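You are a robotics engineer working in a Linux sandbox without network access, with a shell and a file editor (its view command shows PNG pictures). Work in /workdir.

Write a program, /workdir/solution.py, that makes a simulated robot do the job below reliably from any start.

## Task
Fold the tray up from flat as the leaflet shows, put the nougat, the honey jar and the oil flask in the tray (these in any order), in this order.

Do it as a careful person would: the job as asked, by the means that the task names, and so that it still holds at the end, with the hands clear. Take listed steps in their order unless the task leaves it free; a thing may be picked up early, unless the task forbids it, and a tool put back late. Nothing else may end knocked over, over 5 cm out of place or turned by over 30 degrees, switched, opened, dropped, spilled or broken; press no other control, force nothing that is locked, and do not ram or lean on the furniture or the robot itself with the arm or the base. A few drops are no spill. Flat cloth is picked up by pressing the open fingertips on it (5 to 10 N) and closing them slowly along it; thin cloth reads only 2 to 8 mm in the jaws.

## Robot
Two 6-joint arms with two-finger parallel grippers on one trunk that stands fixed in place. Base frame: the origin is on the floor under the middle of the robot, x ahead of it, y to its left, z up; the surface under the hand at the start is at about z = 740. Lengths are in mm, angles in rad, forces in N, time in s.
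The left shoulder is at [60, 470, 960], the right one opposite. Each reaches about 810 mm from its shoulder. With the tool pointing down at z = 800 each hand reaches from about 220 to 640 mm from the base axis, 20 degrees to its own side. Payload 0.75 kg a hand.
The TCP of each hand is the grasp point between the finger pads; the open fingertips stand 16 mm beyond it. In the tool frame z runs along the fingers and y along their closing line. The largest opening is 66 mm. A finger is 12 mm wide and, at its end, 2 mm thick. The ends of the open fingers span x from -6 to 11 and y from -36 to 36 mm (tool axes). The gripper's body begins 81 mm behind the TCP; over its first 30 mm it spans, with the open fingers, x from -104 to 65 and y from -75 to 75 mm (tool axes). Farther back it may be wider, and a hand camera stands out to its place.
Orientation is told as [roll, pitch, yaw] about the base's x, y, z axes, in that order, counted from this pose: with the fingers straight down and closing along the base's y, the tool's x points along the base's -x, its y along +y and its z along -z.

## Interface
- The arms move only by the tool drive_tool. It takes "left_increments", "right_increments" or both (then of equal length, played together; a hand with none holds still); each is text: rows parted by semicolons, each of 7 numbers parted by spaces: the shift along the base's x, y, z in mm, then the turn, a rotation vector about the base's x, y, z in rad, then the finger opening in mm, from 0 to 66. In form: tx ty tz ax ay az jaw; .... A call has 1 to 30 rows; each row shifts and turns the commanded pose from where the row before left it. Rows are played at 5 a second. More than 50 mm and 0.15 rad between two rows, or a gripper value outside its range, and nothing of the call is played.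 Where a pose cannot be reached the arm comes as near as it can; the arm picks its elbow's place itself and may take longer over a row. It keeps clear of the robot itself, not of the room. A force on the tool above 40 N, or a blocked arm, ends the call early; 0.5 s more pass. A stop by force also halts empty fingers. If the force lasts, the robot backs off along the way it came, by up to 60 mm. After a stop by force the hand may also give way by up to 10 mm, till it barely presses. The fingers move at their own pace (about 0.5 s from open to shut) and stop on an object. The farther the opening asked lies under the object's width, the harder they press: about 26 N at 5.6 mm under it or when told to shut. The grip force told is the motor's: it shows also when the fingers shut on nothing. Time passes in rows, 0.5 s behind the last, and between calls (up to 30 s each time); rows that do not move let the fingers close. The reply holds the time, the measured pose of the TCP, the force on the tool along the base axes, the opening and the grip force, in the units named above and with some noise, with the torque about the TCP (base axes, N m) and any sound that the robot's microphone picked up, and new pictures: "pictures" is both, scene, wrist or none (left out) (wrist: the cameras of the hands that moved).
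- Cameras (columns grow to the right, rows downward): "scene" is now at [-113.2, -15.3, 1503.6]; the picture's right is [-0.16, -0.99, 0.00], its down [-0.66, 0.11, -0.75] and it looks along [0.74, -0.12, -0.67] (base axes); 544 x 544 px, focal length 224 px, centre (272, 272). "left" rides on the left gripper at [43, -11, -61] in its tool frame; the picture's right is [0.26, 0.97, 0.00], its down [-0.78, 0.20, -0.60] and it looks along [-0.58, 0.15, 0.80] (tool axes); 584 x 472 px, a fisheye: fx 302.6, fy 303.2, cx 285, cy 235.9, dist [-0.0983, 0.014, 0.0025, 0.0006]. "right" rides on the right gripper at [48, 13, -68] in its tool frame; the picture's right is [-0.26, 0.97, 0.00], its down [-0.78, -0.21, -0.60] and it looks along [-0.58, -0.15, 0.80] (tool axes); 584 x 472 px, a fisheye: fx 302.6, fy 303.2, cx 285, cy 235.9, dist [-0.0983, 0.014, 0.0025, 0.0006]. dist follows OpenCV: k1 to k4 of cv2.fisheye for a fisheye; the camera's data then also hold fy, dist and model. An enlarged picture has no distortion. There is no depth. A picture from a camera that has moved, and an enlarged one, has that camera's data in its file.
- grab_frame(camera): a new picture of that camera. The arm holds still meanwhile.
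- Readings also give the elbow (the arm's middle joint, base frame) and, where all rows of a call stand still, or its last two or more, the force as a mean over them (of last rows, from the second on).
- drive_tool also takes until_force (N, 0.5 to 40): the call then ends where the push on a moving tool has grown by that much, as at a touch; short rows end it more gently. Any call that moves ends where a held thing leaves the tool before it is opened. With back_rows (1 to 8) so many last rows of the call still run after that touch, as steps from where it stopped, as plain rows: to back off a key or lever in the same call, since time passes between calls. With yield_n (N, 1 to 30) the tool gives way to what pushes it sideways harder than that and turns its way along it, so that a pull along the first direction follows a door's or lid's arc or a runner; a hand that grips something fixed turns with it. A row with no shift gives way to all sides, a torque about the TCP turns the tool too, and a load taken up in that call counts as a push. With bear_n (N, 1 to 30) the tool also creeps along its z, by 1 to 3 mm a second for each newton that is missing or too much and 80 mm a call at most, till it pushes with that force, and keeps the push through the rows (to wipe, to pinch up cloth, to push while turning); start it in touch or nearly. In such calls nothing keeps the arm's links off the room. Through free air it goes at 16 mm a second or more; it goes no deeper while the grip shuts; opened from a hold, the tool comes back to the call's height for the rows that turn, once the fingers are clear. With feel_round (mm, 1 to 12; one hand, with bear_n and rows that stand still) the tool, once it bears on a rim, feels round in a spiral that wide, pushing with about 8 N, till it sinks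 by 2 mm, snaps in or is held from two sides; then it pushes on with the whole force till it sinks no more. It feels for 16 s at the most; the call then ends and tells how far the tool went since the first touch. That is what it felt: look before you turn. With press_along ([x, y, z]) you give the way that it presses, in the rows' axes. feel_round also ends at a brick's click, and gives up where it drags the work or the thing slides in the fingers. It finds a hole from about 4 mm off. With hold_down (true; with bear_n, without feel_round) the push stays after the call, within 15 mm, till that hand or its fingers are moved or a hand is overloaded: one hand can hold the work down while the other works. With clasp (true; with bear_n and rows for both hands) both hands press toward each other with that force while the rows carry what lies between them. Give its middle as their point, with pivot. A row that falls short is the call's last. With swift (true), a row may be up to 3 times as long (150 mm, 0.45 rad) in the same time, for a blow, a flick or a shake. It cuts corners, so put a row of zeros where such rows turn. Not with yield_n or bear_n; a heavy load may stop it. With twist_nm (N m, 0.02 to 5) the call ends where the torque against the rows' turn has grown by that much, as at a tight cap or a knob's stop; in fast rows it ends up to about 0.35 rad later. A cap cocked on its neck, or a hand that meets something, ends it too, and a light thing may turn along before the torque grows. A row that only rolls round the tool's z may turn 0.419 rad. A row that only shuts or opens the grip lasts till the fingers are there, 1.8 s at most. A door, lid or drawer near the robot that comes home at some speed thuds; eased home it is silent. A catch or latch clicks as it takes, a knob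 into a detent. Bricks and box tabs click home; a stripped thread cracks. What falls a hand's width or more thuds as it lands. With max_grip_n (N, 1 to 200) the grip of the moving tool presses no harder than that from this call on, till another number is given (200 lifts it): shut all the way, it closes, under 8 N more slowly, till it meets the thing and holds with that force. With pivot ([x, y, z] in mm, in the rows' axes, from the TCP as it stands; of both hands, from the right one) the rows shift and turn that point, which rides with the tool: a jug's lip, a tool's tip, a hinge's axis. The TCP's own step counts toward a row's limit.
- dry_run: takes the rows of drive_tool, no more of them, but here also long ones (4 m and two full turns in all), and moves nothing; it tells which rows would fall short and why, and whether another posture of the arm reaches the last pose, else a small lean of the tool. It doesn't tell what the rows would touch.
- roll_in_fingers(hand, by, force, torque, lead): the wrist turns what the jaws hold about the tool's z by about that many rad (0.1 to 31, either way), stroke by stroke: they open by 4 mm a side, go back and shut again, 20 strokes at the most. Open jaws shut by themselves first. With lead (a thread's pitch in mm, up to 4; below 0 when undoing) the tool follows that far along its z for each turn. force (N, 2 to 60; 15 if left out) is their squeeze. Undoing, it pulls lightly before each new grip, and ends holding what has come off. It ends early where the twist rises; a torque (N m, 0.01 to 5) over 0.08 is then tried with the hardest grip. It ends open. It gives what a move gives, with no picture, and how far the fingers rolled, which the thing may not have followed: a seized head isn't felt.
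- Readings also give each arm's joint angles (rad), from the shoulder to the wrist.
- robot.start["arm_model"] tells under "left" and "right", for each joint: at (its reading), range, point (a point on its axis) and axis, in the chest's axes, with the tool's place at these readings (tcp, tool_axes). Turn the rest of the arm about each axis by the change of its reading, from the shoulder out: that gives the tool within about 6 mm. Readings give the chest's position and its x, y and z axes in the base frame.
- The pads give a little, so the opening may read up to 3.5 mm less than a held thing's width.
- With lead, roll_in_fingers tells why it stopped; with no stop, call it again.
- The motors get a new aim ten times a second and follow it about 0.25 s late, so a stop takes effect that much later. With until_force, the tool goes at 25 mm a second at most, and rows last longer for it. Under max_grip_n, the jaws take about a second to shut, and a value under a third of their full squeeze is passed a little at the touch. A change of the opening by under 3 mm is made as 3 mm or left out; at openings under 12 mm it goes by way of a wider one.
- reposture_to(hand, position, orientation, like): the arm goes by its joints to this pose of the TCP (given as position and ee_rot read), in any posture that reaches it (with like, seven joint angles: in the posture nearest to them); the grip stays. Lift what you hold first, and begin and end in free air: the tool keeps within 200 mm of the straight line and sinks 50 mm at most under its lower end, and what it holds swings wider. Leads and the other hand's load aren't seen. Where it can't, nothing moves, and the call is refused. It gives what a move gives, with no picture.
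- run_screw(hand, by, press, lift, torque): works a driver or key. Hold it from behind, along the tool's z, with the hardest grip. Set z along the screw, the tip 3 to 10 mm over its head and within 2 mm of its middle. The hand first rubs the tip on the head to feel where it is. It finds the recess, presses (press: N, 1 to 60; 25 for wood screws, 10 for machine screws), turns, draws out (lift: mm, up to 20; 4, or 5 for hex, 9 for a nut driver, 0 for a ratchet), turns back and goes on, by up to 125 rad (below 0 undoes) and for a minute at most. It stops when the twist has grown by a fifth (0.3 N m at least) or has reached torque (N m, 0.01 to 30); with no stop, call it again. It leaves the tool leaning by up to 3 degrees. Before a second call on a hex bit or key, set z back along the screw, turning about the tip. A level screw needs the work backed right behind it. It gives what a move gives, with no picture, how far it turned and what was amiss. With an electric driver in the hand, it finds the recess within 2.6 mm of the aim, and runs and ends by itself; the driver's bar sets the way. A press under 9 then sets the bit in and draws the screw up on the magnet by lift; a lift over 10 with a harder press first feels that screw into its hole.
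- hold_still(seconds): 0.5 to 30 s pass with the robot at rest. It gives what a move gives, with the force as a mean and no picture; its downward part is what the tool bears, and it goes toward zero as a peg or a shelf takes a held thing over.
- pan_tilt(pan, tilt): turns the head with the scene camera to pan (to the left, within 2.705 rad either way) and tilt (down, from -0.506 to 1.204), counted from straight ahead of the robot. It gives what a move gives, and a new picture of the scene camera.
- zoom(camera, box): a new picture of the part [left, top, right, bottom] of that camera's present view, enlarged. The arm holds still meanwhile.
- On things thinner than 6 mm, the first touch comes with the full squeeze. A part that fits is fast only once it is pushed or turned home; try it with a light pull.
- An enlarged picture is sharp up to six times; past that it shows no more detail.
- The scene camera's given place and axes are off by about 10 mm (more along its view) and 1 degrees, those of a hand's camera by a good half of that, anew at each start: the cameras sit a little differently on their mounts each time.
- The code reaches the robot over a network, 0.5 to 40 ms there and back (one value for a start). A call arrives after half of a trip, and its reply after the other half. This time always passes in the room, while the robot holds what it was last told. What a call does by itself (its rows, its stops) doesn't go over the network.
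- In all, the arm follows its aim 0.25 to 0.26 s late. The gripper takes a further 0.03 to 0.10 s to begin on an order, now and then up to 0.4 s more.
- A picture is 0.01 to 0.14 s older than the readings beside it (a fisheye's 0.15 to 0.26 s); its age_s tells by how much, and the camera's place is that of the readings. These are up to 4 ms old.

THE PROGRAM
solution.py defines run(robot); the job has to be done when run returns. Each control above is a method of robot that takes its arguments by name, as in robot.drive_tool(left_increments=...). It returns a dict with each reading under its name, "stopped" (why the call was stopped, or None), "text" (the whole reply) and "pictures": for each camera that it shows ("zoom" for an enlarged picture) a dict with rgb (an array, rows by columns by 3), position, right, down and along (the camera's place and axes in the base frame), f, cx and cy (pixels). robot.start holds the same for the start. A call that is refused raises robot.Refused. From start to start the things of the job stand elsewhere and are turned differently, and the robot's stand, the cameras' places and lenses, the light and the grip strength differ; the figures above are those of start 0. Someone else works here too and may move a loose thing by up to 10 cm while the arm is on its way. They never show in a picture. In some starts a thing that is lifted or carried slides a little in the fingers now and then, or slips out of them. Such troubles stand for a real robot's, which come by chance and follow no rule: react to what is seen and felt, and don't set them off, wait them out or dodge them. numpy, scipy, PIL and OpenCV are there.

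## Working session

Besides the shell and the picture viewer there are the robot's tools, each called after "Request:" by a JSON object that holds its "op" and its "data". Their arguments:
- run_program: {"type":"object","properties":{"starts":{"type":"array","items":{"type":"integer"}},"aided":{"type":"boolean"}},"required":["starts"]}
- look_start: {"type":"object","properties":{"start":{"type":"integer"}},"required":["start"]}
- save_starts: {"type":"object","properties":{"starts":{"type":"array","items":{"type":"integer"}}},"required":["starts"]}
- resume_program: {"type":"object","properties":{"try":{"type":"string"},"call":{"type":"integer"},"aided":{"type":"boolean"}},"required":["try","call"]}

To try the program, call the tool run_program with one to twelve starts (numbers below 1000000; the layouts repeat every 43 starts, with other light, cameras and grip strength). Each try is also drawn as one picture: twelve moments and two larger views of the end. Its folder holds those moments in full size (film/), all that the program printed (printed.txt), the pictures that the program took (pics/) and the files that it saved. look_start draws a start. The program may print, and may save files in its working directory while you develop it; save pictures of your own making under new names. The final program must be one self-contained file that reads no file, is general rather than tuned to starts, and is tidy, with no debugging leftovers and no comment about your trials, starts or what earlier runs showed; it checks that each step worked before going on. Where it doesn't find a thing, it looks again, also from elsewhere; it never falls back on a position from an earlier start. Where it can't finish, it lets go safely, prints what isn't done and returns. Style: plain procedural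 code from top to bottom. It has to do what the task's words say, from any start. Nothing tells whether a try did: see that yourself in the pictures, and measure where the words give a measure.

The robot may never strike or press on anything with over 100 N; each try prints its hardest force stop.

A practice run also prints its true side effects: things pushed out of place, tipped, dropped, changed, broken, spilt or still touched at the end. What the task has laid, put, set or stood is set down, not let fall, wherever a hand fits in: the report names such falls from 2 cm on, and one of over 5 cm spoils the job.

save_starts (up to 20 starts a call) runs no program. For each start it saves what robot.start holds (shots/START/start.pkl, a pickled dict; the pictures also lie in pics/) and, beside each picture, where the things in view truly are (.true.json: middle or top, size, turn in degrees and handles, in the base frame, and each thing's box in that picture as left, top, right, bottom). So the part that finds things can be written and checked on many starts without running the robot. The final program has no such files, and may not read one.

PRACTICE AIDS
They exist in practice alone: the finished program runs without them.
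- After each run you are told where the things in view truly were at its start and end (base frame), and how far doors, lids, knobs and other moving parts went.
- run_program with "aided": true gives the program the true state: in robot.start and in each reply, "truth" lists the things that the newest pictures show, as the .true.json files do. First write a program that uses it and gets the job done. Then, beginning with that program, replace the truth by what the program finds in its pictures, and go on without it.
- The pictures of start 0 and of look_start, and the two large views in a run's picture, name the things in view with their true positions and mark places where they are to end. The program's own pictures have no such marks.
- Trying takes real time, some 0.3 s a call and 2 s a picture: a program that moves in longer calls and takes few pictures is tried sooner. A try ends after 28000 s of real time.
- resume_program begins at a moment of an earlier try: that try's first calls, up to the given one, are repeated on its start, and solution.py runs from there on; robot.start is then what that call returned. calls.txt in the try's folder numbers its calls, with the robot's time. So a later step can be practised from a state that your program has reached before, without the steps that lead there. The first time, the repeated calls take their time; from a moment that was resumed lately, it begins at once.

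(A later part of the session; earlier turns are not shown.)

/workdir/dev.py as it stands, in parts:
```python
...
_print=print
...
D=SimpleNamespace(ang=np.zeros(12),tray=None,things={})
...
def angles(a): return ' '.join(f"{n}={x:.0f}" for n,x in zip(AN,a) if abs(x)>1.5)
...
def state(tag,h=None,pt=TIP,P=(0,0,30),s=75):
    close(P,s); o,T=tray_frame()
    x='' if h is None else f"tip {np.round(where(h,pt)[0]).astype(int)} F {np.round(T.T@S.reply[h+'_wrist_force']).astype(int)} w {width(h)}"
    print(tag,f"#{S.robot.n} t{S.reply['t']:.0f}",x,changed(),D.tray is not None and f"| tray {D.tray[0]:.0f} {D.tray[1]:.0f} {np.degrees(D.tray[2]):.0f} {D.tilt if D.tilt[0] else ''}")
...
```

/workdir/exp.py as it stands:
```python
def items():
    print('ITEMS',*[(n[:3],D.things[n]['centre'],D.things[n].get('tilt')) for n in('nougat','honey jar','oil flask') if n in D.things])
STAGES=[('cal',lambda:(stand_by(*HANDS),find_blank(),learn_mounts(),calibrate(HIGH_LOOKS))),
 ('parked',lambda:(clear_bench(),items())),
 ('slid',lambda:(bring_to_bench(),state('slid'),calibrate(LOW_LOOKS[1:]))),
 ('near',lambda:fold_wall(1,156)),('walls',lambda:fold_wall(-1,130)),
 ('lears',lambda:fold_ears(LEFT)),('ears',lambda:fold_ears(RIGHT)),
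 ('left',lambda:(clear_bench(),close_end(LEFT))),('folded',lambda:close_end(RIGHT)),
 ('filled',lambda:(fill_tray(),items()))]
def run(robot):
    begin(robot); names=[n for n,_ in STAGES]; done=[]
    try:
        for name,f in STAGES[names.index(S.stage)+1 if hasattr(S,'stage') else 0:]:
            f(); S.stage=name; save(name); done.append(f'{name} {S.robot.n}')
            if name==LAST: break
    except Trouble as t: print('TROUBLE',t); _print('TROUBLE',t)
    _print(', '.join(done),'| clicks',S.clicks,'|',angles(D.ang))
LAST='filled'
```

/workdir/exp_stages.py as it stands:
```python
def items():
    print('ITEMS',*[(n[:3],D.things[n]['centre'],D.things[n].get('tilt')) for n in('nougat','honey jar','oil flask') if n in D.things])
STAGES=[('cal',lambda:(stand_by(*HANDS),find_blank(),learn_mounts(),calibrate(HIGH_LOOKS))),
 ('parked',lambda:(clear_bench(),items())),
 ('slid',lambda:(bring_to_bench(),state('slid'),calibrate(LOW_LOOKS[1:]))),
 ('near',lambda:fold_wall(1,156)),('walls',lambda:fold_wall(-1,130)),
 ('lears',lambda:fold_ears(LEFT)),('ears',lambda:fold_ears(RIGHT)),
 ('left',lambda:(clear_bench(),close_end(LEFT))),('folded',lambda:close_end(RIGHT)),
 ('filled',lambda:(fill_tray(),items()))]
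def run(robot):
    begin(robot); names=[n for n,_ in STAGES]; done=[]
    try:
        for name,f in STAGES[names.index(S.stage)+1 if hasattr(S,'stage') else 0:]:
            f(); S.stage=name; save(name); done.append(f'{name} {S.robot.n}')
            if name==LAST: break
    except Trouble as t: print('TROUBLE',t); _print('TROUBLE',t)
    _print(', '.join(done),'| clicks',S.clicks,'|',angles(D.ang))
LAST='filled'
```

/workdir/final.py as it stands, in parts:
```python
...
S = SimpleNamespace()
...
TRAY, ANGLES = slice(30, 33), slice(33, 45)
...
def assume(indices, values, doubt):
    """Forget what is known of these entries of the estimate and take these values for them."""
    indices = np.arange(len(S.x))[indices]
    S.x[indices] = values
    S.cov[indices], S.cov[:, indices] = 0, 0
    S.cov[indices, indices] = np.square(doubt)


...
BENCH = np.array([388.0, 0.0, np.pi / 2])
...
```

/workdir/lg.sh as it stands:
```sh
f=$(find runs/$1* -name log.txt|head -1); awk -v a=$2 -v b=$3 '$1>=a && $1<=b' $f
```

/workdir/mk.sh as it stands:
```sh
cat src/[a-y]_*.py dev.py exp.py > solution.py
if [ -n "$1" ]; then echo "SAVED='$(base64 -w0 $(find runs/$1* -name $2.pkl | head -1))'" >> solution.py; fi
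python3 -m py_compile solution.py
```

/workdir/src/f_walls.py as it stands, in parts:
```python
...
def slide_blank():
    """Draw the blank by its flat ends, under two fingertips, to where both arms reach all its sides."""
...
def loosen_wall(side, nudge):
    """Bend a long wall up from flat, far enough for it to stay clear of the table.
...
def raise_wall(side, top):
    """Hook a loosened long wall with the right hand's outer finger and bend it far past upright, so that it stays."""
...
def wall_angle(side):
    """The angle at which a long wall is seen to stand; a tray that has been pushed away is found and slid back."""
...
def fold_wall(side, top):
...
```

Request:
{"op": "run_program", "data": {"starts": [59,60,62,17], "aided": true}}

```text
start 59: the program ran to its end; ended at 1352 s after 977 calls; force stops 2, the hardest at 47 N; side effects: none; picture: runs/116_start59/film.png
truly, at the start (base frame, mm): tray middle [358.0, 61.0, 741.0], turned -55.0 degrees; nougat middle [484.0, 404.0, 756.0], turned 76.0 degrees; tray inside top [362.0, 64.0, 743.0], turned -55.0 degrees; honey jar middle [408.0, 332.0, 772.0], turned -174.0 degrees; oil flask middle [557.0, -170.0, 803.0], turned -139.0 degrees; tray right front ear middle [367.0, -110.0, 741.0], turned to 0.0 degrees (shut 90.0, open 0.0); tray front wall middle [282.0, 8.0, 741.0], turned to 0.0 degrees (shut 90.0, open 0.0); tray right outer wall middle [442.0, -57.0, 741.0], turned to 0.0 degrees (shut 90.0, open 0.0); tray right wall top middle [459.0, -81.0, 741.0], turned to 0.0 degrees (shut 90.0, open 0.0); tray right inner wall middle [476.0, -105.0, 741.0], turned to 0.0 degrees (shut 90.0, open 0.0); tray right back ear middle [517.0, -4.0, 741.0], turned to 0.0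 degrees (shut 90.0, open 0.0); tray back wall middle [434.0, 115.0, 741.0], turned to 0.0 degrees (shut 90.0, open 0.0); tray left back ear middle [350.0, 232.0, 741.0], turned to 0.0 degrees (shut 90.0, open 0.0); tray left front ear middle [200.0, 126.0, 741.0], turned to 0.0 degrees (shut 90.0, open 0.0); tray left outer wall middle [275.0, 180.0, 741.0], turned to 0.0 degrees (shut 90.0, open 0.0); tray left inner wall middle [240.0, 228.0, 741.0], turned to 0.0 degrees (shut 90.0, open 0.0)
truly, at the end (base frame, mm): tray middle [379.0, 0.0, 741.0], turned -89.0 degrees; nougat middle [378.0, 63.0, 759.0], turned -88.0 degrees; tray inside top [383.0, 0.0, 743.0], turned -89.0 degrees; honey jar middle [380.0, -12.0, 775.0], turned 113.0 degrees; oil flask middle [382.0, -72.0, 806.0], turned -77.0 degrees; tray left wall top middle [377.0, 115.0, 795.0], turned to 86.3 degrees (shut 90.0, open 0.0); tray right wall top middle [382.0, -115.0, 795.0], turned to 86.0 degrees (shut 90.0, open 0.0); tray left front ear middle [340.0, 115.0, 767.0], turned to 89.6 degrees (shut 90.0, open 0.0); tray left outer wall middle [377.0, 119.0, 768.0], turned to 89.5 degrees (shut 90.0, open 0.0); tray left inner wall middle [377.0, 112.0, 769.0], turned to 92.9 degrees (shut 90.0, open 0.0); tray right outer wall middle [382.0, -118.0, 768.0], turned to 89.5 degrees (shut 90.0, open 0.0); tray right inner wall middle [382.0, -111.0, 769.0], turned to 93.2 degrees (shut 90.0, open 0.0)
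truly, parts that move: tray right front ear turns from 90 (shut) to 0 (open) degrees: 0 at the start, -18.3 to 148.5 on the way, 89.6 at the end; tray front wall turns from 90 (shut) to 0 (open) degrees: 0 at the start, 0 to 142.7 on the way, 89.4 at the end; tray right outer wall turns from 90 (shut) to 0 (open) degrees: 0 at the start, -0.1 to 90.5 on the way, 89.5 at the end; tray right wall top turns from 90 (shut) to 0 (open) degrees: 0 at the start, -1.5 to 98.6 on the way, 86 at the end; tray right inner wall turns from 90 (shut) to 0 (open) degrees: 0 at the start, 0 to 110 on the way, 93.2 at the end; tray right back ear turns from 90 (shut) to 0 (open) degrees: 0 at the start, -0.2 to 149 on the way, 89.6 at the end; tray back wall turns from 90 (shut) to 0 (open) degrees: 0 at the start, 0 to 132.6 on the way, 89.9 at the end; tray left back ear turns from 90 (shut) to 0 (open) degrees: 0 at the start, -0.1 to 149.5 on the way, 89.6 at the end
cal 25, parked 128, slid 194, near 287, walls 445, lears 508, ears 569, left 720, folded 868, filled 977 | clicks 4 | N=89 F=90 LN=90 LF=90 RN=90 RF=90 Lo=90 Lt=86 Li=93 Ro=90 Rt=86 Ri=93

start 60: the program ran to its end; ended at 1165 s after 863 calls; force stops 0; side effects: none; picture: runs/116_start60/film.png
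truly, at the start (base frame, mm): tray middle [493.0, -35.0, 741.0], turned -81.0 degrees; nougat middle [569.0, 284.0, 756.0], turned 102.0 degrees; tray inside top [497.0, -34.0, 743.0], turned -81.0 degrees; honey jar middle [395.0, 232.0, 772.0], turned -172.0 degrees; oil flask middle [534.0, -334.0, 803.0], turned -11.0 degrees; tray front wall middle [401.0, -50.0, 741.0], turned to 0.0 degrees (shut 90.0, open 0.0); tray right front ear middle [425.0, -192.0, 741.0], turned to 0.0 degrees (shut 90.0, open 0.0); tray left front ear middle [379.0, 93.0, 741.0], turned to 0.0 degrees (shut 90.0, open 0.0); tray left inner wall middle [460.0, 167.0, 741.0], turned to 0.0 degrees (shut 90.0, open 0.0); tray left wall top middle [464.0, 138.0, 741.0], turned to 0.0 degrees (shut 90.0, open 0.0); tray left outer wall middle [469.0, 108.0, 741.0], turned to 0.0 degrees (shut 90.0, open 0.0); tray right outer wall middle [516.0, -178.0, 741.0], turned to 0.0 degrees (shut 90.0, open 0.0); tray right wall top middle [521.0, -207.0, 741.0], turned to 0.0 degrees (shut 90.0, open 0.0); tray right inner wall middle [526.0, -236.0, 741.0], turned to 0.0 degrees (shut 90.0, open 0.0); tray left back ear middle [560.0, 123.0, 741.0], turned to 0.0 degrees (shut 90.0, open 0.0); tray back wall middle [585.0, -20.0, 741.0], turned to 0.0 degrees (shut 90.0, open 0.0)
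truly, at the end (base frame, mm): tray middle [384.0, -9.0, 741.0], turned -90.0 degrees; nougat middle [385.0, 50.0, 759.0], turned 90.0 degrees; tray inside top [388.0, -9.0, 743.0], turned -90.0 degrees; honey jar middle [387.0, -26.0, 775.0], turned 127.0 degrees; oil flask middle [387.0, -80.0, 806.0], turned 64.0 degrees; tray right wall top middle [384.0, -124.0, 795.0], turned to 86.7 degrees (shut 90.0, open 0.0); tray left wall top middle [383.0, 106.0, 795.0], turned to 86.4 degrees (shut 90.0, open 0.0); tray left front ear middle [346.0, 106.0, 767.0], turned to 89.6 degrees (shut 90.0, open 0.0); tray left outer wall middle [383.0, 109.0, 768.0], turned to 89.5 degrees (shut 90.0, open 0.0); tray right outer wall middle [384.0, -128.0, 768.0], turned to 89.5 degrees (shut 90.0, open 0.0); tray left inner wall middle [383.0, 102.0, 769.0], turned to 92.8 degrees (shut 90.0, open 0.0); tray right inner wall middle [384.0, -121.0, 769.0], turned to 92.5 degrees (shut 90.0, open 0.0)
truly, parts that move: tray front wall turns from 90 (shut) to 0 (open) degrees: 0 at the start, -0.3 to 142.4 on the way, 89.4 at the end; tray right front ear turns from 90 (shut) to 0 (open) degrees: 0 at the start, -17.4 to 149.6 on the way, 89.6 at the end; tray left front ear turns from 90 (shut) to 0 (open) degrees: 0 at the start, -17.4 to 149.9 on the way, 89.6 at the end; tray left inner wall turns from 90 (shut) to 0 (open) degrees: 0 at the start, 0 to 109.7 on the way, 92.8 at the end; tray left wall top turns from 90 (shut) to 0 (open) degrees: 0 at the start, 0 to 98.5 on the way, 86.4 at the end; tray left outer wall turns from 90 (shut) to 0 (open) degrees: 0 at the start, -0.1 to 90.6 on the way, 89.5 at the end; tray right outer wall turns from 90 (shut) to 0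 (open) degrees: 0 at the start, -0.1 to 90.5 on the way, 89.5 at the end; tray right wall top turns from 90 (shut) to 0 (open) degrees: 0 at the start, -0.1 to 99.2 on the way, 86.7 at the end
cal 25, parked 133, slid 193, near 292, walls 393, lears 456, ears 518, left 629, folded 746, filled 863 | clicks 4 | N=89 F=90 LN=90 LF=90 RN=90 RF=90 Lo=90 Lt=86 Li=93 Ro=90 Rt=87 Ri=92

start 62: the program ran to its end; ended at 1198 s after 869 calls; force stops 1, the hardest at 40 N; side effects: none; picture: runs/116_start62/film.png
truly, at the start (base frame, mm): tray middle [431.0, -11.0, 741.0], turned -95.0 degrees; nougat middle [368.0, 302.0, 756.0], turned 43.0 degrees; tray inside top [435.0, -11.0, 743.0], turned -95.0 degrees; honey jar middle [270.0, 333.0, 772.0], turned 87.0 degrees; oil flask middle [550.0, -354.0, 803.0], turned 70.0 degrees; tray left front ear middle [353.0, 141.0, 741.0], turned to 0.0 degrees (shut 90.0, open 0.0); tray left wall top middle [447.0, 164.0, 741.0], turned to 0.0 degrees (shut 90.0, open 0.0); tray left inner wall middle [449.0, 193.0, 741.0], turned to 0.0 degrees (shut 90.0, open 0.0); tray left outer wall middle [444.0, 134.0, 741.0], turned to 0.0 degrees (shut 90.0, open 0.0); tray left back ear middle [535.0, 125.0, 741.0], turned to 0.0 degrees (shut 90.0, open 0.0); tray front wall middle [339.0, -2.0, 741.0], turned to 0.0 degrees (shut 90.0, open 0.0); tray right front ear middle [327.0, -147.0, 741.0], turned to 0.0 degrees (shut 90.0, open 0.0); tray back wall middle [524.0, -19.0, 741.0], turned to 0.0 degrees (shut 90.0, open 0.0); tray right outer wall middle [419.0, -155.0, 741.0], turned to 0.0 degrees (shut 90.0, open 0.0); tray right wall top middle [416.0, -185.0, 741.0], turned to 0.0 degrees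 (shut 90.0, open 0.0); tray right inner wall middle [414.0, -214.0, 741.0], turned to 0.0 degrees (shut 90.0, open 0.0)
truly, at the end (base frame, mm): tray middle [385.0, -10.0, 741.0], turned -90.0 degrees; nougat middle [386.0, 51.0, 759.0], turned -90.0 degrees; tray inside top [389.0, -10.0, 743.0], turned -90.0 degrees; honey jar middle [386.0, -22.0, 775.0], turned -9.0 degrees; oil flask middle [386.0, -82.0, 806.0], turned 145.0 degrees; tray right wall top middle [385.0, -125.0, 795.0], turned to 85.9 degrees (shut 90.0, open 0.0); tray left wall top middle [385.0, 106.0, 795.0], turned to 85.3 degrees (shut 90.0, open 0.0); tray left front ear middle [347.0, 105.0, 767.0], turned to 89.6 degrees (shut 90.0, open 0.0); tray right outer wall middle [385.0, -128.0, 768.0], turned to 89.5 degrees (shut 90.0, open 0.0); tray left outer wall middle [385.0, 109.0, 768.0], turned to 89.5 degrees (shut 90.0, open 0.0); tray right inner wall middle [385.0, -121.0, 769.0], turned to 93.3 degrees (shut 90.0, open 0.0); tray left inner wall middle [385.0, 102.0, 769.0], turned to 93.9 degrees (shut 90.0, open 0.0)
truly, parts that move: tray left front ear turns from 90 (shut) to 0 (open) degrees: 0 at the start, -12.7 to 148.8 on the way, 89.6 at the end; tray left wall top turns from 90 (shut) to 0 (open) degrees: 0 at the start, -1.9 to 99.1 on the way, 85.3 at the end; tray left inner wall turns from 90 (shut) to 0 (open) degrees: 0 at the start, 0 to 110.8 on the way, 93.9 at the end; tray left outer wall turns from 90 (shut) to 0 (open) degrees: 0 at the start, -0.1 to 90.5 on the way, 89.5 at the end; tray left back ear turns from 90 (shut) to 0 (open) degrees: 0 at the start, -0.2 to 148.8 on the way, 89.6 at the end; tray front wall turns from 90 (shut) to 0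 (open) degrees: 0 at the start, 0 to 140.7 on the way, 89.4 at the end; tray right front ear turns from 90 (shut) to 0 (open) degrees: 0 at the start, -12.7 to 150.2 on the way, 89.6 at the end; tray back wall turns from 90 (shut) to 0 (open) degrees: 0 at the start, 0 to 134.1 on the way, 90.3 at the end
cal 25, parked 118, slid 162, near 262, walls 354, lears 417, ears 478, left 635, folded 763, filled 869 | clicks 4 | N=89 F=90 LN=90 LF=90 RN=90 RF=90 Lo=90 Lt=85 Li=94 Ro=90 Rt=86 Ri=93

start 17: the program ran to its end; ended at 1244 s after 918 calls; force stops 1, the hardest at 40 N; side effects: none; picture: runs/116_start17/film.png
truly, at the start (base frame, mm): tray middle [493.0, -35.0, 741.0], turned -81.0 degrees; nougat middle [569.0, 284.0, 756.0], turned 102.0 degrees; tray inside top [497.0, -34.0, 743.0], turned -81.0 degrees; honey jar middle [395.0, 232.0, 772.0], turned -172.0 degrees; oil flask middle [534.0, -334.0, 803.0], turned -11.0 degrees; tray left front ear middle [379.0, 93.0, 741.0], turned to 0.0 degrees (shut 90.0, open 0.0); tray left wall top middle [464.0, 138.0, 741.0], turned to 0.0 degrees (shut 90.0, open 0.0); tray left inner wall middle [460.0, 167.0, 741.0], turned to 0.0 degrees (shut 90.0, open 0.0); tray left outer wall middle [469.0, 108.0, 741.0], turned to 0.0 degrees (shut 90.0, open 0.0); tray front wall middle [401.0, -50.0, 741.0], turned to 0.0 degrees (shut 90.0, open 0.0); tray right front ear middle [425.0, -192.0, 741.0], turned to 0.0 degrees (shut 90.0, open 0.0); tray left back ear middle [560.0, 123.0, 741.0], turned to 0.0 degrees (shut 90.0, open 0.0); tray right outer wall middle [516.0, -178.0, 741.0], turned to 0.0 degrees (shut 90.0, open 0.0); tray right wall top middle [521.0, -207.0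, 741.0], turned to 0.0 degrees (shut 90.0, open 0.0); tray right inner wall middle [526.0, -236.0, 741.0], turned to 0.0 degrees (shut 90.0, open 0.0); tray back wall middle [585.0, -20.0, 741.0], turned to 0.0 degrees (shut 90.0, open 0.0)
truly, at the end (base frame, mm): tray middle [393.0, -7.0, 741.0], turned -86.0 degrees; nougat middle [389.0, 52.0, 759.0], turned 96.0 degrees; tray inside top [397.0, -6.0, 743.0], turned -86.0 degrees; honey jar middle [398.0, -21.0, 775.0], turned 131.0 degrees; oil flask middle [401.0, -78.0, 806.0], turned 68.0 degrees; tray left wall top middle [384.0, 108.0, 795.0], turned to 86.3 degrees (shut 90.0, open 0.0); tray right wall top middle [402.0, -122.0, 795.0], turned to 85.9 degrees (shut 90.0, open 0.0); tray left outer wall middle [384.0, 111.0, 768.0], turned to 89.5 degrees (shut 90.0, open 0.0); tray left inner wall middle [384.0, 104.0, 769.0], turned to 92.9 degrees (shut 90.0, open 0.0); tray right outer wall middle [402.0, -125.0, 768.0], turned to 89.5 degrees (shut 90.0, open 0.0); tray right inner wall middle [401.0, -118.0, 769.0], turned to 93.3 degrees (shut 90.0, open 0.0)
truly, parts that move: tray left front ear turns from 90 (shut) to 0 (open) degrees: 0 at the start, -17 to 149.5 on the way, 89.6 at the end; tray left wall top turns from 90 (shut) to 0 (open) degrees: 0 at the start, -0.1 to 98.4 on the way, 86.3 at the end; tray left inner wall turns from 90 (shut) to 0 (open) degrees: 0 at the start, -0.1 to 109.5 on the way, 92.9 at the end; tray left outer wall turns from 90 (shut) to 0 (open) degrees: 0 at the start, -0.1 to 90.7 on the way, 89.5 at the end; tray front wall turns from 90 (shut) to 0 (open) degrees: 0 at the start, 0 to 142.2 on the way, 89.4 at the end; tray right front ear turns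 from 90 (shut) to 0 (open) degrees: 0 at the start, -17 to 149.2 on the way, 89.6 at the end; tray left back ear turns from 90 (shut) to 0 (open) degrees: 0 at the start, -0.2 to 148.1 on the way, 89.6 at the end; tray right outer wall turns from 90 (shut) to 0 (open) degrees: 0 at the start, -0.1 to 90.5 on the way, 89.5 at the end
cal 25, parked 134, slid 195, near 366, walls 464, lears 526, ears 586, left 698, folded 806, filled 918 | clicks 4 | N=89 F=90 LN=90 LF=90 RN=90 RF=90 Lo=90 Lt=86 Li=93 Ro=90 Rt=86 Ri=93
```

```bash
cd /workdir; for s in 59 60 62 17; do echo "== $s"; f=$(find runs/116_start$s -name states.txt | head -1); grep -nE "took|set |#.*[Ff]orce|left the|wall |TROUBLE|thud|stopped|  #" $f | cut -c1-150; done
```

```text
== 59
2:took g25.5 #40 t58 tip [-302  -30   45] F [ 0 -4  1] w 37.7  | tray 358 61 125 
3:set True g25.6 #52 t72 tip [-568  152   45] F [4 6 7] w 37.7  | tray 358 61 125 
4:took g25.5 #73 t100 tip [ 190 -196   16] F [ 0 -1 -1] w 51.3  | tray 358 61 125 
5:set True g25.4 #86 t115 tip [ 349 -247   15] F [ 0  1 -8] w 51.3  | tray 358 61 125 
6:took g4.6 #108 t144 tip [ 205 -302    9] F [2 1 2] w 46.6  | tray 358 61 125 
7:set True g3.9 #122 t159 tip [ 257 -379    8] F [3 5 7] w 46.6  | tray 358 61 125 
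14:wall 17 #254 t322   | tray 387 -1 90 
17:wall 84 #287 t363   | tray 387 0 90 
19:  # 323 row 2 (right hand): the force on the tool passed its limit at 40 N (the re
20:  # 325 row 2 (right hand): the force on the tool passed its limit at 47 N (the re
23:wall 0 #346 t431   | tray 386 2 91 
26:wall 18 #416 t512   | tray 381 2 92 
29:wall 76 #445 t551   | tray 381 3 92 
51:  # 684 row 3 (left hand): the held thing left the tool; the commanded pose is now
53:  # 689 heard: click, click
67:  # 836 heard: click, click
74:took g4.0 #885 t1218 tip [ 486 -154    9] F [0 2 1] w 46.2  | tray 380 0 91 
75:set True g3.1 #903 t1242 tip [62  0  4] F [5 3 6] w 46.1  | tray 380 0 91 
76:took g24.5 #922 t1271 tip [490   8  13] F [0 1 1] w 51.3  | tray 379 0 91 
77:set True g24.9 #937 t1293 tip [-10  -1  17] F [-2 -2 10] w 51.3  | tray 379 0 91 
78:took g25.6 #955 t1321 tip [-493 -171   47] F [ 0 -2  0] w 37.7  | tray 379 0 91 
79:set True g26.0 #971 t1343 tip [-70  -1  48] F [-1  1  8] w 37.7  | tray 379 0 91 
== 60
2:took g21.6 #42 t56 tip [-303    5   46] F [-1 -1  0] w 38.2  | tray 493 -35 99 
3:set True g21.0 #54 t68 tip [-460   26   45] F [0 2 8] w 38.2  | tray 493 -35 99 
4:took g20.8 #76 t96 tip [275  54  14] F [2 1 0] w 50.8  | tray 493 -35 99 
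5:set True g20.7 #88 t110 tip [530  10  13] F [ 2  9 10] w 50.8  | tray 493 -35 99 
6:took g5.1 #112 t142 tip [ 300 -127    9] F [1 2 0] w 46.2  | tray 493 -35 99 
7:set True g5.1 #127 t157 tip [ 505 -150    6] F [-1 -2  7] w 46.0  | tray 493 -35 99 
14:wall 18 #258 t318   | tray 389 -6 91 
17:wall 84 #292 t360   | tray 388 -5 91 
21:wall 16 #364 t443   | tray 385 -6 91 
24:wall 74 #393 t481   | tray 383 -4 91 
45:  # 598 heard: click, click
56:  # 710 row 2 (right hand): the held thing left the tool; the commanded pose is no
58:  # 716 heard: click, click
65:took g5.6 #764 t1028 tip [ 498 -179    8] F [0 4 4] w 46.0  | tray 384 -9 90 
66:set True g5.8 #779 t1049 tip [62 -1 11] F [5 4 9] w 46.0  | tray 384 -9 90 
67:took g20.5 #801 t1078 tip [498 -16  15] F [ 0 -1  0] w 50.8  | tray 384 -9 90 
68:set True g20.9 #820 t1104 tip [-12  -1  18] F [8 7 7] w 50.8  | tray 384 -9 90 
69:took g20.8 #842 t1135 tip [-481 -150   46] F [0 2 0] w 38.2  | tray 384 -9 90 
70:set True g20.7 #857 t1156 tip [-71  -1  50] F [-7  5  8] w 38.2  | tray 384 -9 90 
== 62
2:took g17.4 #40 t54 tip [-330 -151   47] F [ 1 -1  4] w 37.7  | tray 431 -11 85 
3:set True g18.2 #53 t66 tip [-467 -151   47] F [-1 10  7] w 37.7  | tray 431 -11 85 
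4:took g18.0 #71 t91 tip [329 188  16] F [ 0 -1  0] w 51.4  | tray 431 -11 85 
5:set True g17.0 #81 t103 tip [489 142  16] F [ 1 -1  9] w 51.1  | tray 431 -11 85 
6:took g5.4 #100 t129 tip [307  88   8] F [0 1 4] w 45.9  | tray 431 -11 85 
7:set True g5.7 #112 t142 tip [504 -18   6] F [-2  6  9] w 45.9  | tray 431 -11 85 
12:  # 214 row 2 (right hand): the force on the tool passed its limit at 40 N (the re
15:wall 15 #230 t278   | tray 387 -4 89 
18:wall 83 #262 t318   | tray 387 -4 89 
22:wall 15 #326 t399   | tray 386 -4 90 
25:wall 77 #354 t436   | tray 386 -3 90 
47:  # 598 row 2 (left hand): the held thing left the tool; the commanded pose is now
49:  # 604 heard: click, click
57:  # 672 row 2 (right hand): the held thing left the tool; the commanded pose is no
63:  # 733 heard: click, click
70:took g6.1 #779 t1070 tip [ 502 -108    8] F [ 0 -3  2] w 45.9  | tray 385 -10 90 
71:set True g6.0 #794 t1091 tip [63 -2 11] F [-2 -3  8] w 45.9  | tray 385 -10 90 
72:took g18.0 #810 t1117 tip [501  49  14] F [-1  0  0] w 51.1  | tray 385 -10 90 
73:set True g17.9 #827 t1140 tip [-11  -1  16] F [-1 -1  8] w 51.1  | tray 385 -10 90 
74:took g18.1 #848 t1169 tip [-475 -153   45] F [ 0 -5  0] w 37.7  | tray 385 -10 90 
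75:set True g18.1 #863 t1190 tip [-70  -1  48] F [ 2 -3  9] w 38.1  | tray 385 -10 90 
== 17
2:took g22.5 #44 t58 tip [-300    6   46] F [-1  0  1] w 38.2  | tray 493 -35 99 
3:set True g22.6 #59 t73 tip [-461   27   45] F [0 3 1] w 38.2  | tray 493 -35 99 
4:took g23.4 #78 t98 tip [279  53  13] F [2 1 2] w 50.7  | tray 493 -35 99 
5:set True g22.8 #89 t111 tip [530   7  12] F [1 1 9] w 50.7  | tray 493 -35 99 
6:took g6.0 #112 t142 tip [ 300 -129   11] F [-1 -4  1] w 46.3  | tray 493 -35 99 
7:set True g4.4 #128 t158 tip [ 504 -151    4] F [0 3 5] w 46.0  | tray 493 -35 99 
12:  # 243 row 2 (right hand): the force on the tool passed its limit at 40 N (the re
15:wall 6 #264 t320   | tray 400 -4 95 
18:wall 23 #331 t401   | tray 400 -5 95 
21:wall 84 #366 t444   | tray 400 -5 95 
25:wall 16 #435 t527   | tray 397 -6 95 
28:wall 77 #464 t565   | tray 397 -6 94 
49:  # 667 heard: click, click
61:  # 775 heard: click, click
68:took g5.0 #822 t1108 tip [ 480 -205    8] F [ 0 -3  0] w 45.8  | tray 395 -7 94 
69:set True g4.3 #841 t1133 tip [62  0  5] F [0 2 9] w 46.0  | tray 395 -7 94 
70:took g22.4 #864 t1163 tip [493 -46  13] F [1 0 3] w 50.7  | tray 393 -7 94 
71:set True g23.3 #880 t1187 tip [-10  -1  17] F [-4 -4  9] w 50.7  | tray 393 -7 94 
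72:took g23.4 #897 t1213 tip [-493 -104   46] F [0 1 1] w 38.2  | tray 393 -7 94 
73:set True g22.8 #912 t1234 tip [-71  -1  51] F [ 1 -2  9] w 38.2  | tray 393 -7 94 
```

```bash
cd /workdir; echo 59; sh lg.sh 116_start59 300 335 | cut -c1-170; echo 62; sh lg.sh 116_start62 196 222 | cut -c1-170
```

```text
59
300 nip l n1 aim 74 -58 2 err 0.2 -0.1 -0.3 rot -0.2 -0.2 -0.1 F 0 0 -25 1 2 8| -1 -2 24 jaw 66 65.3 0 
301 nip l n4 aim 74 -56 2 err 1.4 -0.2 0.4 rot -0.4 -0.0 0.2 F 0 0 -25 1 2 7| -6 -10 14 jaw 60 60.4 2 
302 nip l n1 aim 74 -56 2 err 1.3 -0.3 0.2 rot -0.5 -0.0 0.3 F 0 0 -25 -0 -1 0| -5 -7 22 jaw 60 60.5 3 
303 nip l n1 aim 74 -56 2 err 1.2 -0.4 0.3 rot -0.6 0.0 0.4 F 0 0 -25 -1 -2 -2| -6 -8 25 jaw 60 60.5 3 
304 nip l n3 aim 74 -58 2 err 1.2 -0.3 0.2 rot 0.0 -0.0 0.3 F 0 0 -25 -2 -3 -2| -3 -6 23 jaw 56 60.2 13 
305 nip l n6 aim 74 -59 2 err 1.1 -0.4 0.3 rot 0.1 0.3 0.3 F 0 0 -25 -2 -3 -3| -5 -6 24 jaw 53 59.8 12 
306 nip r n3 aim -76 -57 2 err 0.6 -0.1 1.0 rot -0.3 -0.5 -0.1 F 0 0 -8 0 0 0| -4 5 9 jaw 66 66.0 0 
307 nip r n1 aim -75 -57 3 err -0.0 -0.0 -0.1 rot -0.0 0.0 -0.0 F 0 0 -25 -0 0 10| 2 -2 15 jaw 66 66.0 0 
308 nip r n1 aim -75 -57 3 err -0.1 -0.0 -0.0 rot -0.1 0.0 -0.1 F 0 0 -25 -0 0 3| 3 -3 22 jaw 66 66.0 0 
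309 nip r n1 aim -75 -57 3 err -0.1 -0.1 -0.1 rot 0.0 -0.0 -0.4 F 0 0 -25 -0 0 1| 3 -4 26 jaw 66 66.0 0 
310 nip r n4 aim -75 -55 3 err -0.2 -0.1 0.0 rot -0.5 -0.2 -0.4 F 0 0 -25 -0 0 2| 8 -9 14 jaw 61 62.2 4 
311 nip r n1 aim -75 -55 3 err -0.1 -0.1 -0.0 rot -0.5 -0.2 -0.4 F 0 0 -25 2 -2 -5| 3 -2 19 jaw 61 62.2 6 
312 nip r n1 aim -75 -55 3 err -0.2 -0.1 -0.0 rot -0.5 -0.2 -0.4 F 0 0 -25 2 -2 -10| 4 -3 25 jaw 61 62.4 5 
313 nip r n3 aim -75 -57 3 err -0.2 -0.1 -0.0 rot 0.2 -0.5 -1.1 F 0 0 -25 2 -2 -10| 7 -10 25 jaw 57 62.2 12 
314 nip r n1 aim -75 -57 3 err -0.2 -0.0 -0.0 rot 0.0 -0.3 -1.1 F 0 0 -25 4 -5 -10| 5 -6 26 jaw 57 62.2 12 
315 nip r n6 aim -75 -57 3 err -0.2 -0.0 -0.0 rot 0.0 -0.1 -1.1 F 0 0 -25 4 -5 -9| 2 -3 24 jaw 54 62.2 11 
316 ease_off l n2 aim 71 -90 6 err 0.3 -1.4 0.4 rot -0.2 0.3 0.4 F 0 0 -2 -0 -0 -0| -5 -7 5 jaw 53 55.9 6 
317 ease_off l n2 aim 71 -90 6 err 2.1 -1.1 0.2 rot -0.0 0.1 0.5 F 0 0 0 | -1 -0 4 jaw 60 60.9 0 
318 loosen_wall r n2 aim -75 -57 3 err -0.0 0.2 0.3 rot 0.2 -0.3 -1.2 F 0 0 -25 4 -5 -10| 6 -7 24 jaw 54 61.9 12 
319 loosen_wall l n4 aim 75 -57 8 err 1.5 2.1 -2.5 rot -0.0 -0.1 0.3 F 0 0 0 | 4 6 2 jaw 66 66.0 0 
320 nip l n3 aim 77 -55 2 err -1.2 -1.1 -0.2 rot 0.4 0.2 0.2 F 0 0 -8 0 0 0| 4 6 11 jaw 66 66.0 0 
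321 nip l n1 aim 75 -56 2 err 0.1 -0.1 -0.0 rot 0.4 -0.0 0.3 F 0 0 -25 0 1 10| 2 4 20 jaw 66 66.0 0 
322 nip l n1 aim 75 -56 2 err 0.1 -0.1 -0.1 rot 0.5 -0.0 0.3 F 0 0 -25 0 1 7| 3 4 23 jaw 66 65.8 0 
323 >   # 323 row 2 (right hand): the force on the tool passed its limit at 40 N (the re
324 nip l n4 aim 75 -54 2 err 0.1 -1.0 0.6 rot 0.2 -0.1 0.1 F 0 0 -25 0 1 5| 3 1 -0 jaw 62 62.1 0 STOP
325 >   # 325 row 2 (right hand): the force on the tool passed its limit at 47 N (the re
326 nip l n3 aim 75 -57 2 err 1.1 -1.6 0.2 rot 1.4 0.1 1.2 F 0 0 0 | 1 1 0 jaw 58 58.1 0 STOP
327 nip l n6 aim 76 -60 2 err 0.5 -0.9 0.0 rot 0.0 -0.0 0.5 F 0 0 0 | -6 -7 -0 jaw 55 55.3 1 
328 loosen_wall r n2 aim -76 -59 3 err 0.0 0.1 0.1 rot 0.2 0.2 -1.0 F 0 0 -10 2 -2 -4| 4 -4 16 jaw 54 53.4 0 
329 ease_off l n2 aim 72 -91 4 err 0.0 0.1 0.1 rot -0.1 -0.1 -0.1 F 0 0 -2 -1 -1 -0| -4 -5 -0 jaw 55 55.3 1 
330 ease_off l n2 aim 72 -91 4 err 1.4 0.3 0.1 rot 0.0 -0.3 -0.3 F 0 0 0 | -1 -3 -1 jaw 59 59.3 0 
331 let_go l n3 aim 72 -91 7 err 1.7 1.7 -3.0 rot 0.4 -0.5 -0.2 F 0 0 0 | -0 -1 -3 jaw 66 66.0 0 
332 let_go l n7 aim 94 -91 18 err -0.7 0.2 -3.1 rot 0.2 -0.2 -0.2 F 0 0 0 | -5 -8 -4 jaw 66 66.0 0 
333 rise l n7 aim 93 -90 100 err -0.9 -2.4 0.2 rot 0.4 0.2 -0.1 F 0 0 0 | -1 -1 -3 jaw 66 66.0 0 
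333 > left off #333 t412  F=1 | tray 387 0 91 
334 hold_down l n10 aim 20 20 14 err -1.5 -4.6 12.8 rot -1.5 0.6 0.4 F 0 0 0 | -2 -2 2 jaw 0 0.0 15 
335 hold_down l n8 aim 18 15 2 err 0.6 0.8 0.5 rot -0.2 0.0 -0.1 F 0 0 -6 0 0 0| 2 1 10 jaw 0 0.0 14 
62
196 nip l n1 aim 76 58 3 err 0.2 -0.1 -0.0 rot -0.2 0.1 -0.2 F 0 0 -25 0 0 10| -1 -1 17 jaw 66 65.5 0 
197 nip l n1 aim 76 58 3 err 0.3 -0.4 0.3 rot -0.5 -0.1 -0.6 F 0 0 -25 0 0 4| -0 -1 22 jaw 66 65.9 0 
198 nip l n1 aim 76 58 3 err 0.2 -0.3 0.2 rot -0.6 -0.1 -1.2 F 0 0 -25 0 0 1| 0 -0 24 jaw 66 65.9 0 
199 nip l n4 aim 76 55 3 err 0.3 0.9 -0.1 rot -0.3 -0.0 -0.1 F 0 0 -25 0 0 1| -2 1 22 jaw 60 62.2 7 
200 nip l n1 aim 76 55 3 err 0.3 0.5 -0.0 rot -0.3 0.0 -0.2 F 0 0 -25 0 0 -2| 0 1 26 jaw 60 61.8 6 
201 nip l n3 aim 76 57 3 err 0.3 -0.0 0.0 rot -1.3 0.0 -1.6 F 0 0 -25 0 0 -0| -0 2 22 jaw 57 59.6 9 
202 nip l n1 aim 76 58 3 err 0.4 -0.1 0.0 rot -1.3 -0.1 -1.6 F 0 0 -25 0 0 -3| -0 0 24 jaw 57 59.6 8 
203 nip l n6 aim 76 58 3 err 0.5 -0.2 0.0 rot -1.3 -0.2 -1.6 F 0 0 -25 0 0 -4| 1 1 26 jaw 53 59.6 11 
204 rock l n2 aim 77 58 3 err 0.0 0.6 -0.1 rot -1.1 -0.1 -1.5 F -0 -2 -25 0 0 -2| -1 3 22 jaw 46 58.8 11 
204 rock r n2 aim -76 58 3 err -0.1 0.1 -0.2 rot -0.2 -0.1 0.4 F -0 -2 -25 -1 0 4| -4 5 24 jaw 46 60.7 12 
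205 rock l n2 aim 77 59 3 err 0.1 -0.0 0.2 rot -1.0 -0.1 -1.2 F -0 -2 -25 0 0 -4| -1 4 25 jaw 46 57.4 12 
205 rock r n2 aim -76 58 3 err -0.1 0.0 -0.1 rot -0.1 -0.1 0.6 F -0 -2 -25 -1 0 3| -2 4 23 jaw 46 60.3 12 
206 rock l n2 aim 77 60 3 err 0.4 0.5 -0.1 rot -1.0 0.2 -1.0 F -0 -2 -25 0 0 -4| -0 3 24 jaw 46 56.6 11 
206 rock r n2 aim -77 59 3 err -0.1 0.3 -0.0 rot -0.0 -0.4 0.3 F -0 -2 -25 -1 0 1| -2 4 25 jaw 46 58.5 12 
207 rock l n2 aim 77 60 3 err 1.0 3.1 -0.6 rot -0.2 -0.2 -0.2 F -0 -2 -25 0 0 -5| 2 3 27 jaw 46 50.3 10 
207 rock r n2 aim -77 60 3 err -0.0 -0.2 -0.3 rot -0.2 -0.2 0.4 F -0 -2 -25 -1 0 2| -3 5 24 jaw 46 58.1 11 
208 rock l n2 aim 78 67 3 err 0.2 0.1 -0.0 rot -0.6 0.1 -0.0 F -0 -2 -25 0 0 -3| -1 2 25 jaw 46 49.2 11 
208 rock r n2 aim -77 60 3 err -0.2 -0.4 0.1 rot -0.2 -0.1 0.4 F -0 -2 -25 -1 0 1| -3 5 26 jaw 46 57.7 11 
209 rock l n2 aim 78 67 3 err -1.0 0.3 -0.2 rot -1.3 0.6 -1.1 F -0 -2 -25 0 0 -3| -1 5 26 jaw 46 48.5 10 
209 rock r n2 aim -77 60 3 err -1.0 4.6 -1.1 rot 1.0 0.4 -0.6 F -0 -2 -25 -1 0 2| -1 4 24 jaw 46 50.3 8 
211 loosen_wall r n2 aim -78 68 3 err 0.0 0.1 0.1 rot -0.0 -0.2 -0.1 F 0 0 -10 -0 0 1| 2 -3 17 jaw 46 49.6 11 
212 ease_off l n2 aim 73 90 14 err -0.2 0.6 0.1 rot -0.3 0.3 -0.5 F 0 0 -2 0 0 -0| -2 -1 8 jaw 46 48.1 8 
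213 ease_off l n2 aim 73 90 14 err -0.3 1.2 1.2 rot 0.1 0.1 0.1 F 0 0 0 | -3 -2 3 jaw 52 52.2 0 
214 >   # 214 row 2 (right hand): the force on the tool passed its limit at 40 N (the re
215 let_go l n3 aim 73 90 17 err -1.3 4.6 0.6 rot 0.5 -0.1 0.4 F 0 0 0 | -1 -0 3 jaw 66 65.5 0 STOP
216 let_go l n7 aim 95 90 28 err 1.0 0.4 -3.0 rot 0.4 -0.4 0.1 F 0 0 0 | -4 -5 -5 jaw 66 65.9 0 
217 rise l n6 aim 96 91 100 err 1.0 -1.1 0.5 rot 0.2 -0.0 -0.4 F 0 0 0 | -0 -0 -3 jaw 66 65.9 0 
217 > left off #217 t261  N=38 | tray 387 -4 89 
218 hold_down l n10 aim 20 -20 14 err -1.4 -2.7 0.9 rot -0.6 0.4 -0.3 F 0 0 0 | 3 2 1 jaw 0 14.1 0 
219 hold_down l n5 aim 19 -23 2 err -1.1 -3.5 1.1 rot -0.4 0.6 0.0 F 0 0 -6 0 0 0| 1 2 8 jaw 0 0.0 18 
220 hold_down l n1 aim 18 -26 3 err 0.2 -0.2 -0.2 rot -0.4 0.3 0.1 F 0 0 -20 0 0 7| -3 -3 17 jaw 0 0.0 18 
221 hold_down l n1 aim 18 -26 3 err 0.2 -0.2 -0.2 rot -0.5 0.3 -0.0 F 0 0 -20 0 0 5| -2 -4 19 jaw 0 0.0 18 
222 ease_off r n2 aim -73 90 17 err 0.0 -0.0 -0.0 rot 0.0 0.0 -0.1 F 0 0 -2 -0 0 0| 2 -2 7 jaw 46 48.5 9 
```

```bash
cd /workdir; echo 17; sh lg.sh 116_start17 218 262 | cut -c1-170
```

```text
17
218 nip r n1 aim -73 54 3 err 0.1 -0.2 0.0 rot -0.3 0.1 1.1 F 0 0 -25 0 0 1| -0 -1 25 jaw 63 63.2 0 
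219 nip r n3 aim -73 55 3 err 0.3 -0.7 -0.1 rot -0.9 0.4 2.1 F 0 0 -25 0 0 2| -2 2 22 jaw 60 62.7 7 
220 nip r n1 aim -73 55 3 err 0.2 -0.7 -0.1 rot -0.7 0.2 2.0 F 0 0 -25 0 0 -1| -3 2 27 jaw 60 62.4 7 
221 nip r n6 aim -73 55 3 err 0.2 -0.8 -0.1 rot -0.6 0.2 2.0 F 0 0 -25 0 0 1| -2 1 28 jaw 56 62.4 13 
222 nip r n1 aim -73 55 3 err 0.1 -0.8 -0.1 rot -0.7 0.3 2.0 F 0 0 -25 0 0 3| -3 3 24 jaw 56 62.4 13 
223 ease_off l n2 aim 69 87 7 err -0.8 1.9 0.1 rot -0.1 0.1 -0.9 F 0 0 -2 0 0 0| 1 1 11 jaw 55 57.7 5 
224 ease_off l n2 aim 69 87 7 err -1.7 3.0 0.3 rot 0.0 0.1 -0.6 F 0 0 0 | -1 1 4 jaw 62 61.1 0 
225 loosen_wall r n2 aim -73 55 3 err 0.2 -0.5 0.3 rot -1.0 0.0 1.9 F 0 0 -25 0 0 3| -2 2 23 jaw 56 62.1 13 
226 loosen_wall l n4 aim 75 57 8 err -0.5 1.7 -2.8 rot 0.2 0.1 -0.1 F 0 0 0 | -4 -3 -4 jaw 66 66.0 0 
227 nip l n3 aim 74 59 2 err -0.1 -1.7 1.3 rot -0.5 0.2 0.2 F 0 0 -8 0 0 0| -0 -1 7 jaw 66 66.0 0 
228 nip l n1 aim 74 57 3 err 0.0 -0.1 -0.1 rot -0.2 0.2 -0.1 F 0 0 -25 0 0 10| -3 -3 14 jaw 66 66.0 0 
229 nip l n1 aim 74 57 3 err 0.2 -0.2 0.0 rot -0.7 0.0 -0.9 F 0 0 -25 0 0 3| -5 -3 21 jaw 66 66.0 0 
230 nip l n1 aim 74 57 3 err 0.4 -0.2 -0.0 rot -1.1 -0.1 -1.5 F 0 0 -25 0 0 1| -5 -3 22 jaw 66 66.0 0 
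231 nip l n1 aim 74 57 3 err 0.4 -0.2 -0.0 rot -1.1 -0.0 -1.7 F 0 0 -25 0 0 -2| -6 -3 25 jaw 66 66.0 0 
232 nip l n4 aim 75 55 3 err 0.1 0.3 -0.1 rot -0.8 -0.3 -1.1 F 0 0 -25 -0 -0 -2| -1 -1 23 jaw 61 61.6 1 
233 nip l n3 aim 75 57 3 err 0.4 -1.0 -0.1 rot -1.4 -0.3 -2.1 F 0 0 -25 -0 -0 -4| -0 0 21 jaw 57 59.0 3 
234 nip l n1 aim 75 58 3 err 0.4 -1.1 -0.2 rot -1.1 -0.1 -1.6 F 0 0 -25 -0 -0 -7| -0 -1 29 jaw 57 59.0 3 
235 nip l n1 aim 75 58 3 err 0.5 -1.1 -0.2 rot -1.0 -0.2 -1.6 F 0 0 -25 -0 -0 -4| 0 1 24 jaw 57 59.0 3 
236 nip l n6 aim 75 58 3 err 0.5 -1.3 -0.1 rot -1.0 -0.3 -1.6 F 0 0 -25 -0 -0 -5| 1 1 28 jaw 54 58.5 11 
237 nip l n1 aim 75 58 3 err 0.5 -1.3 -0.2 rot -1.0 -0.2 -1.6 F 0 0 -25 -0 -0 -2| -2 -1 27 jaw 54 58.5 11 
238 rock l n2 aim 75 57 3 err 0.2 1.7 0.0 rot -0.7 -0.1 -1.4 F -0 -2 -25 -0 -0 1| 3 4 22 jaw 46 54.3 12 
238 rock r n2 aim -73 55 3 err -0.1 -0.3 -0.2 rot -0.6 -0.0 1.9 F -0 -2 -25 0 0 3| -3 5 22 jaw 46 61.6 12 
239 rock l n2 aim 76 61 3 err 0.2 1.8 -0.6 rot -0.5 0.1 -0.9 F -0 -2 -25 -0 -0 -1| 2 5 24 jaw 46 51.0 8 
239 rock r n2 aim -73 55 3 err 0.3 -0.1 0.1 rot -0.8 -0.4 1.9 F -0 -2 -25 0 0 1| -4 5 26 jaw 46 61.1 14 
240 rock l n2 aim 76 64 3 err 0.2 -0.5 -0.1 rot -1.0 0.1 -0.7 F -0 -2 -25 -0 -0 -2| -0 4 24 jaw 46 50.2 6 
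240 rock r n2 aim -73 55 3 err 0.1 -0.2 0.1 rot -0.7 -0.3 1.9 F -0 -2 -25 0 0 2| -5 5 24 jaw 46 60.8 12 
241 rock l n2 aim 76 64 3 err 0.3 0.5 0.0 rot -1.3 -0.0 -0.9 F -0 -2 -25 -0 -0 -2| 2 5 26 jaw 46 49.4 12 
241 rock r n2 aim -73 55 3 err -1.2 5.2 -1.2 rot 0.6 0.2 1.1 F -0 -2 -25 0 0 1| -5 8 27 jaw 46 51.0 9 
242 rock l n2 aim 76 65 3 err -0.1 -0.0 -0.0 rot -1.2 0.1 -0.9 F -0 -2 -25 -0 -0 -2| 2 5 26 jaw 46 49.1 12 
242 rock r n2 aim -74 65 3 err -0.1 0.3 -0.5 rot -0.2 -0.1 0.4 F -0 -2 -25 -0 1 3| -1 4 22 jaw 46 50.2 7 
243 >   # 243 row 2 (right hand): the force on the tool passed its limit at 40 N (the re
243 rock l n2 aim 76 65 3 err -0.4 0.3 1.0 rot -1.1 0.3 -1.5 F -0 -2 -25 -0 -0 -1| 1 2 3 jaw 46 47.6 9 STOP
243 rock r n2 aim -74 65 3 err -0.4 0.1 0.3 rot 0.3 0.0 -0.1 F -0 -2 -25 -0 1 1| -0 1 0 jaw 46 49.9 13 STOP
245 loosen_wall r n2 aim -74 65 10 err -2.6 3.3 -5.8 rot -0.1 0.4 0.5 F 0 0 -10 -0 1 1| 2 -1 5 jaw 46 44.2 0 
246 ease_off l n2 aim 71 88 17 err -0.0 -0.9 -1.1 rot -0.2 0.1 0.3 F 0 0 -2 -0 -0 -1| -1 -1 2 jaw 46 46.5 0 
247 ease_off l n2 aim 71 88 17 err 0.4 0.2 -1.1 rot 0.1 -0.1 0.5 F 0 0 0 | 0 0 1 jaw 50 50.4 0 
248 let_go l n3 aim 71 88 20 err -0.6 4.1 -1.5 rot 0.6 -0.3 0.3 F 0 0 0 | -4 -1 -0 jaw 66 65.3 0 
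249 let_go l n7 aim 93 88 31 err 1.9 -2.2 -2.6 rot 0.1 -0.5 0.3 F 0 0 0 | -5 -5 -4 jaw 66 66.0 0 
250 rise l n6 aim 95 86 100 err 1.1 -1.8 -2.1 rot -0.3 -0.0 0.1 F 0 0 0 | 1 1 -3 jaw 66 66.0 0 
250 > left off #250 t302  N=13 LF=1 Lo=2 Ro=2 | tray 399 -5 95 (13, 756.0)
251 hold_down l n10 aim 20 -20 14 err 0.5 -0.7 0.9 rot -0.3 0.0 -0.4 F 0 0 0 | 4 3 2 jaw 0 0.0 0 
252 hold_down l n5 aim 20 -21 2 err -1.1 -2.2 3.7 rot 0.0 0.7 0.6 F 0 0 -6 0 0 0| 3 1 12 jaw 0 0.0 0 
253 hold_down l n1 aim 19 -23 6 err 1.8 -0.5 -2.4 rot 0.4 -0.1 0.3 F 0 0 -20 0 0 7| -3 -4 12 jaw 0 0.0 1 
254 hold_down l n1 aim 19 -23 6 err 1.9 -0.5 -2.6 rot 0.4 -0.1 0.2 F 0 0 -20 0 0 1| -6 -5 17 jaw 0 0.0 0 
255 hold_down l n1 aim 19 -23 6 err 1.8 -0.6 -2.7 rot 0.3 0.0 0.4 F 0 0 -20 -1 -1 -1| -3 -4 21 jaw 0 0.0 0 
256 ease_off r n2 aim -71 88 16 err 0.0 -0.0 0.0 rot -0.0 -0.0 -0.1 F 0 0 -2 -0 0 0| -1 2 7 jaw 46 46.0 0 
257 ease_off r n2 aim -71 88 16 err 0.4 0.8 0.5 rot 0.3 0.1 -0.1 F 0 0 0 | -2 1 8 jaw 50 48.6 0 
258 let_go r n3 aim -71 88 19 err 1.2 6.3 1.5 rot 2.0 0.9 -1.5 F 0 0 0 | 1 -1 3 jaw 66 62.9 0 
259 let_go r n7 aim -93 88 30 err -2.6 -2.3 -5.1 rot -1.2 -0.5 1.8 F 0 0 0 | 4 -5 -4 jaw 66 65.5 0 
260 rise r n6 aim -96 85 100 err 0.0 -2.8 0.1 rot -0.1 0.4 0.0 F 0 0 0 | 0 -1 -4 jaw 66 65.5 0 
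261 rise l n7 aim 17 -24 90 err 0.3 1.6 -6.8 rot 0.4 -0.5 -0.0 F 0 0 0 | -1 -0 -4 jaw 0 0.0 1 
261 > loose #261 t317  N=8 Lo=1 Ro=1 | tray 400 -4 95 
262 view_end r n6 aim -205 -0 125 err 1.2 -1.8 3.0 rot -0.4 -0.3 0.9 F 0 0 0 | 3 -7 -2 jaw 66 65.5 0 
```

```bash
cd /workdir; for f in $(find runs -name states.txt | sort); do grep -oE "passed its limit at [0-9]+" $f | awk -v f=$f '{print $5, f}'; done | sort -n | awk '{print}' | tail -12; echo; for f in $(find runs -name states.txt | sort); do grep -oE "passed its limit at [0-9]+" $f; done | wc -l; ls runs | tail -30
```

```text
40 runs/101_start47/states.txt
40 runs/116_start17/states.txt
40 runs/116_start59/states.txt
40 runs/116_start62/states.txt
41 runs/067_start0/states.txt
41 runs/067_start0/states.txt
41 runs/084_start32/states.txt
47 runs/067_start2/states.txt
47 runs/116_start59/states.txt
48 runs/067_start11/states.txt
48 runs/067_start11/states.txt
52 runs/067_start11/states.txt

42
101_start79
102_start53
102_start54
102_start55
102_start56
102_start57
102_start58
102_start59
102_start60
102_start61
102_start62
102_start63
102_start64
103_start60
104_start60
105_start60
106_start59
107_start59
108_start59
109_start59
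110_start59
111_start59
112_start59
113_start59
114_start59
115_start60
116_start17
116_start59
116_start60
116_start62
```

```bash
cd /workdir; python3 - <<'E'
s=open('exp_stages.py').read()
s=s.replace("('walls',lambda:fold_wall(-1,130))","('walls',test)")
s='''def test():
    loosen_wall(-1,0); home=BENCH.copy(); BENCH[:]=home+[35,-35,0.17]; slide_blank(); state('pushed'); BENCH[:]=home
    assume(TRAY,BENCH,[4,4,0.02])
    a=wall_angle(-1); state('found %d'%a); _print('after',a,S.x[TRAY],D.tray,angles(D.ang))
    raise_wall(-1,130); a=wall_angle(-1); _print('raised',a,S.x[TRAY],D.tray,angles(D.ang))
    BENCH[:]=home+[-30,40,-0.16]; slide_blank(); state('pushed'); BENCH[:]=home; _print('pushed',D.tray,angles(D.ang))
    assume(TRAY,BENCH,[4,4,0.02])
    a=wall_angle(-1); _print('after',a,S.x[TRAY],D.tray,angles(D.ang))
'''+s.replace("LAST='filled'","LAST='lears'")
open('exp.py','w').write(s)
E
grep -n "BENCH =" src/*.py; sh mk.sh 116_start60 near; ls runs/116_start60
```

```text
src/d_survey.py:9:BENCH = np.array([388.0, 0.0, np.pi / 2])
cal.pkl
calls.pkl
calls.txt
ears.pkl
filled.pkl
film
film.png
folded.pkl
lears.pkl
left.pkl
log.txt
near.pkl
parked.pkl
pics
printed.txt
slid.pkl
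solution.py
states.txt
walls.pkl
```

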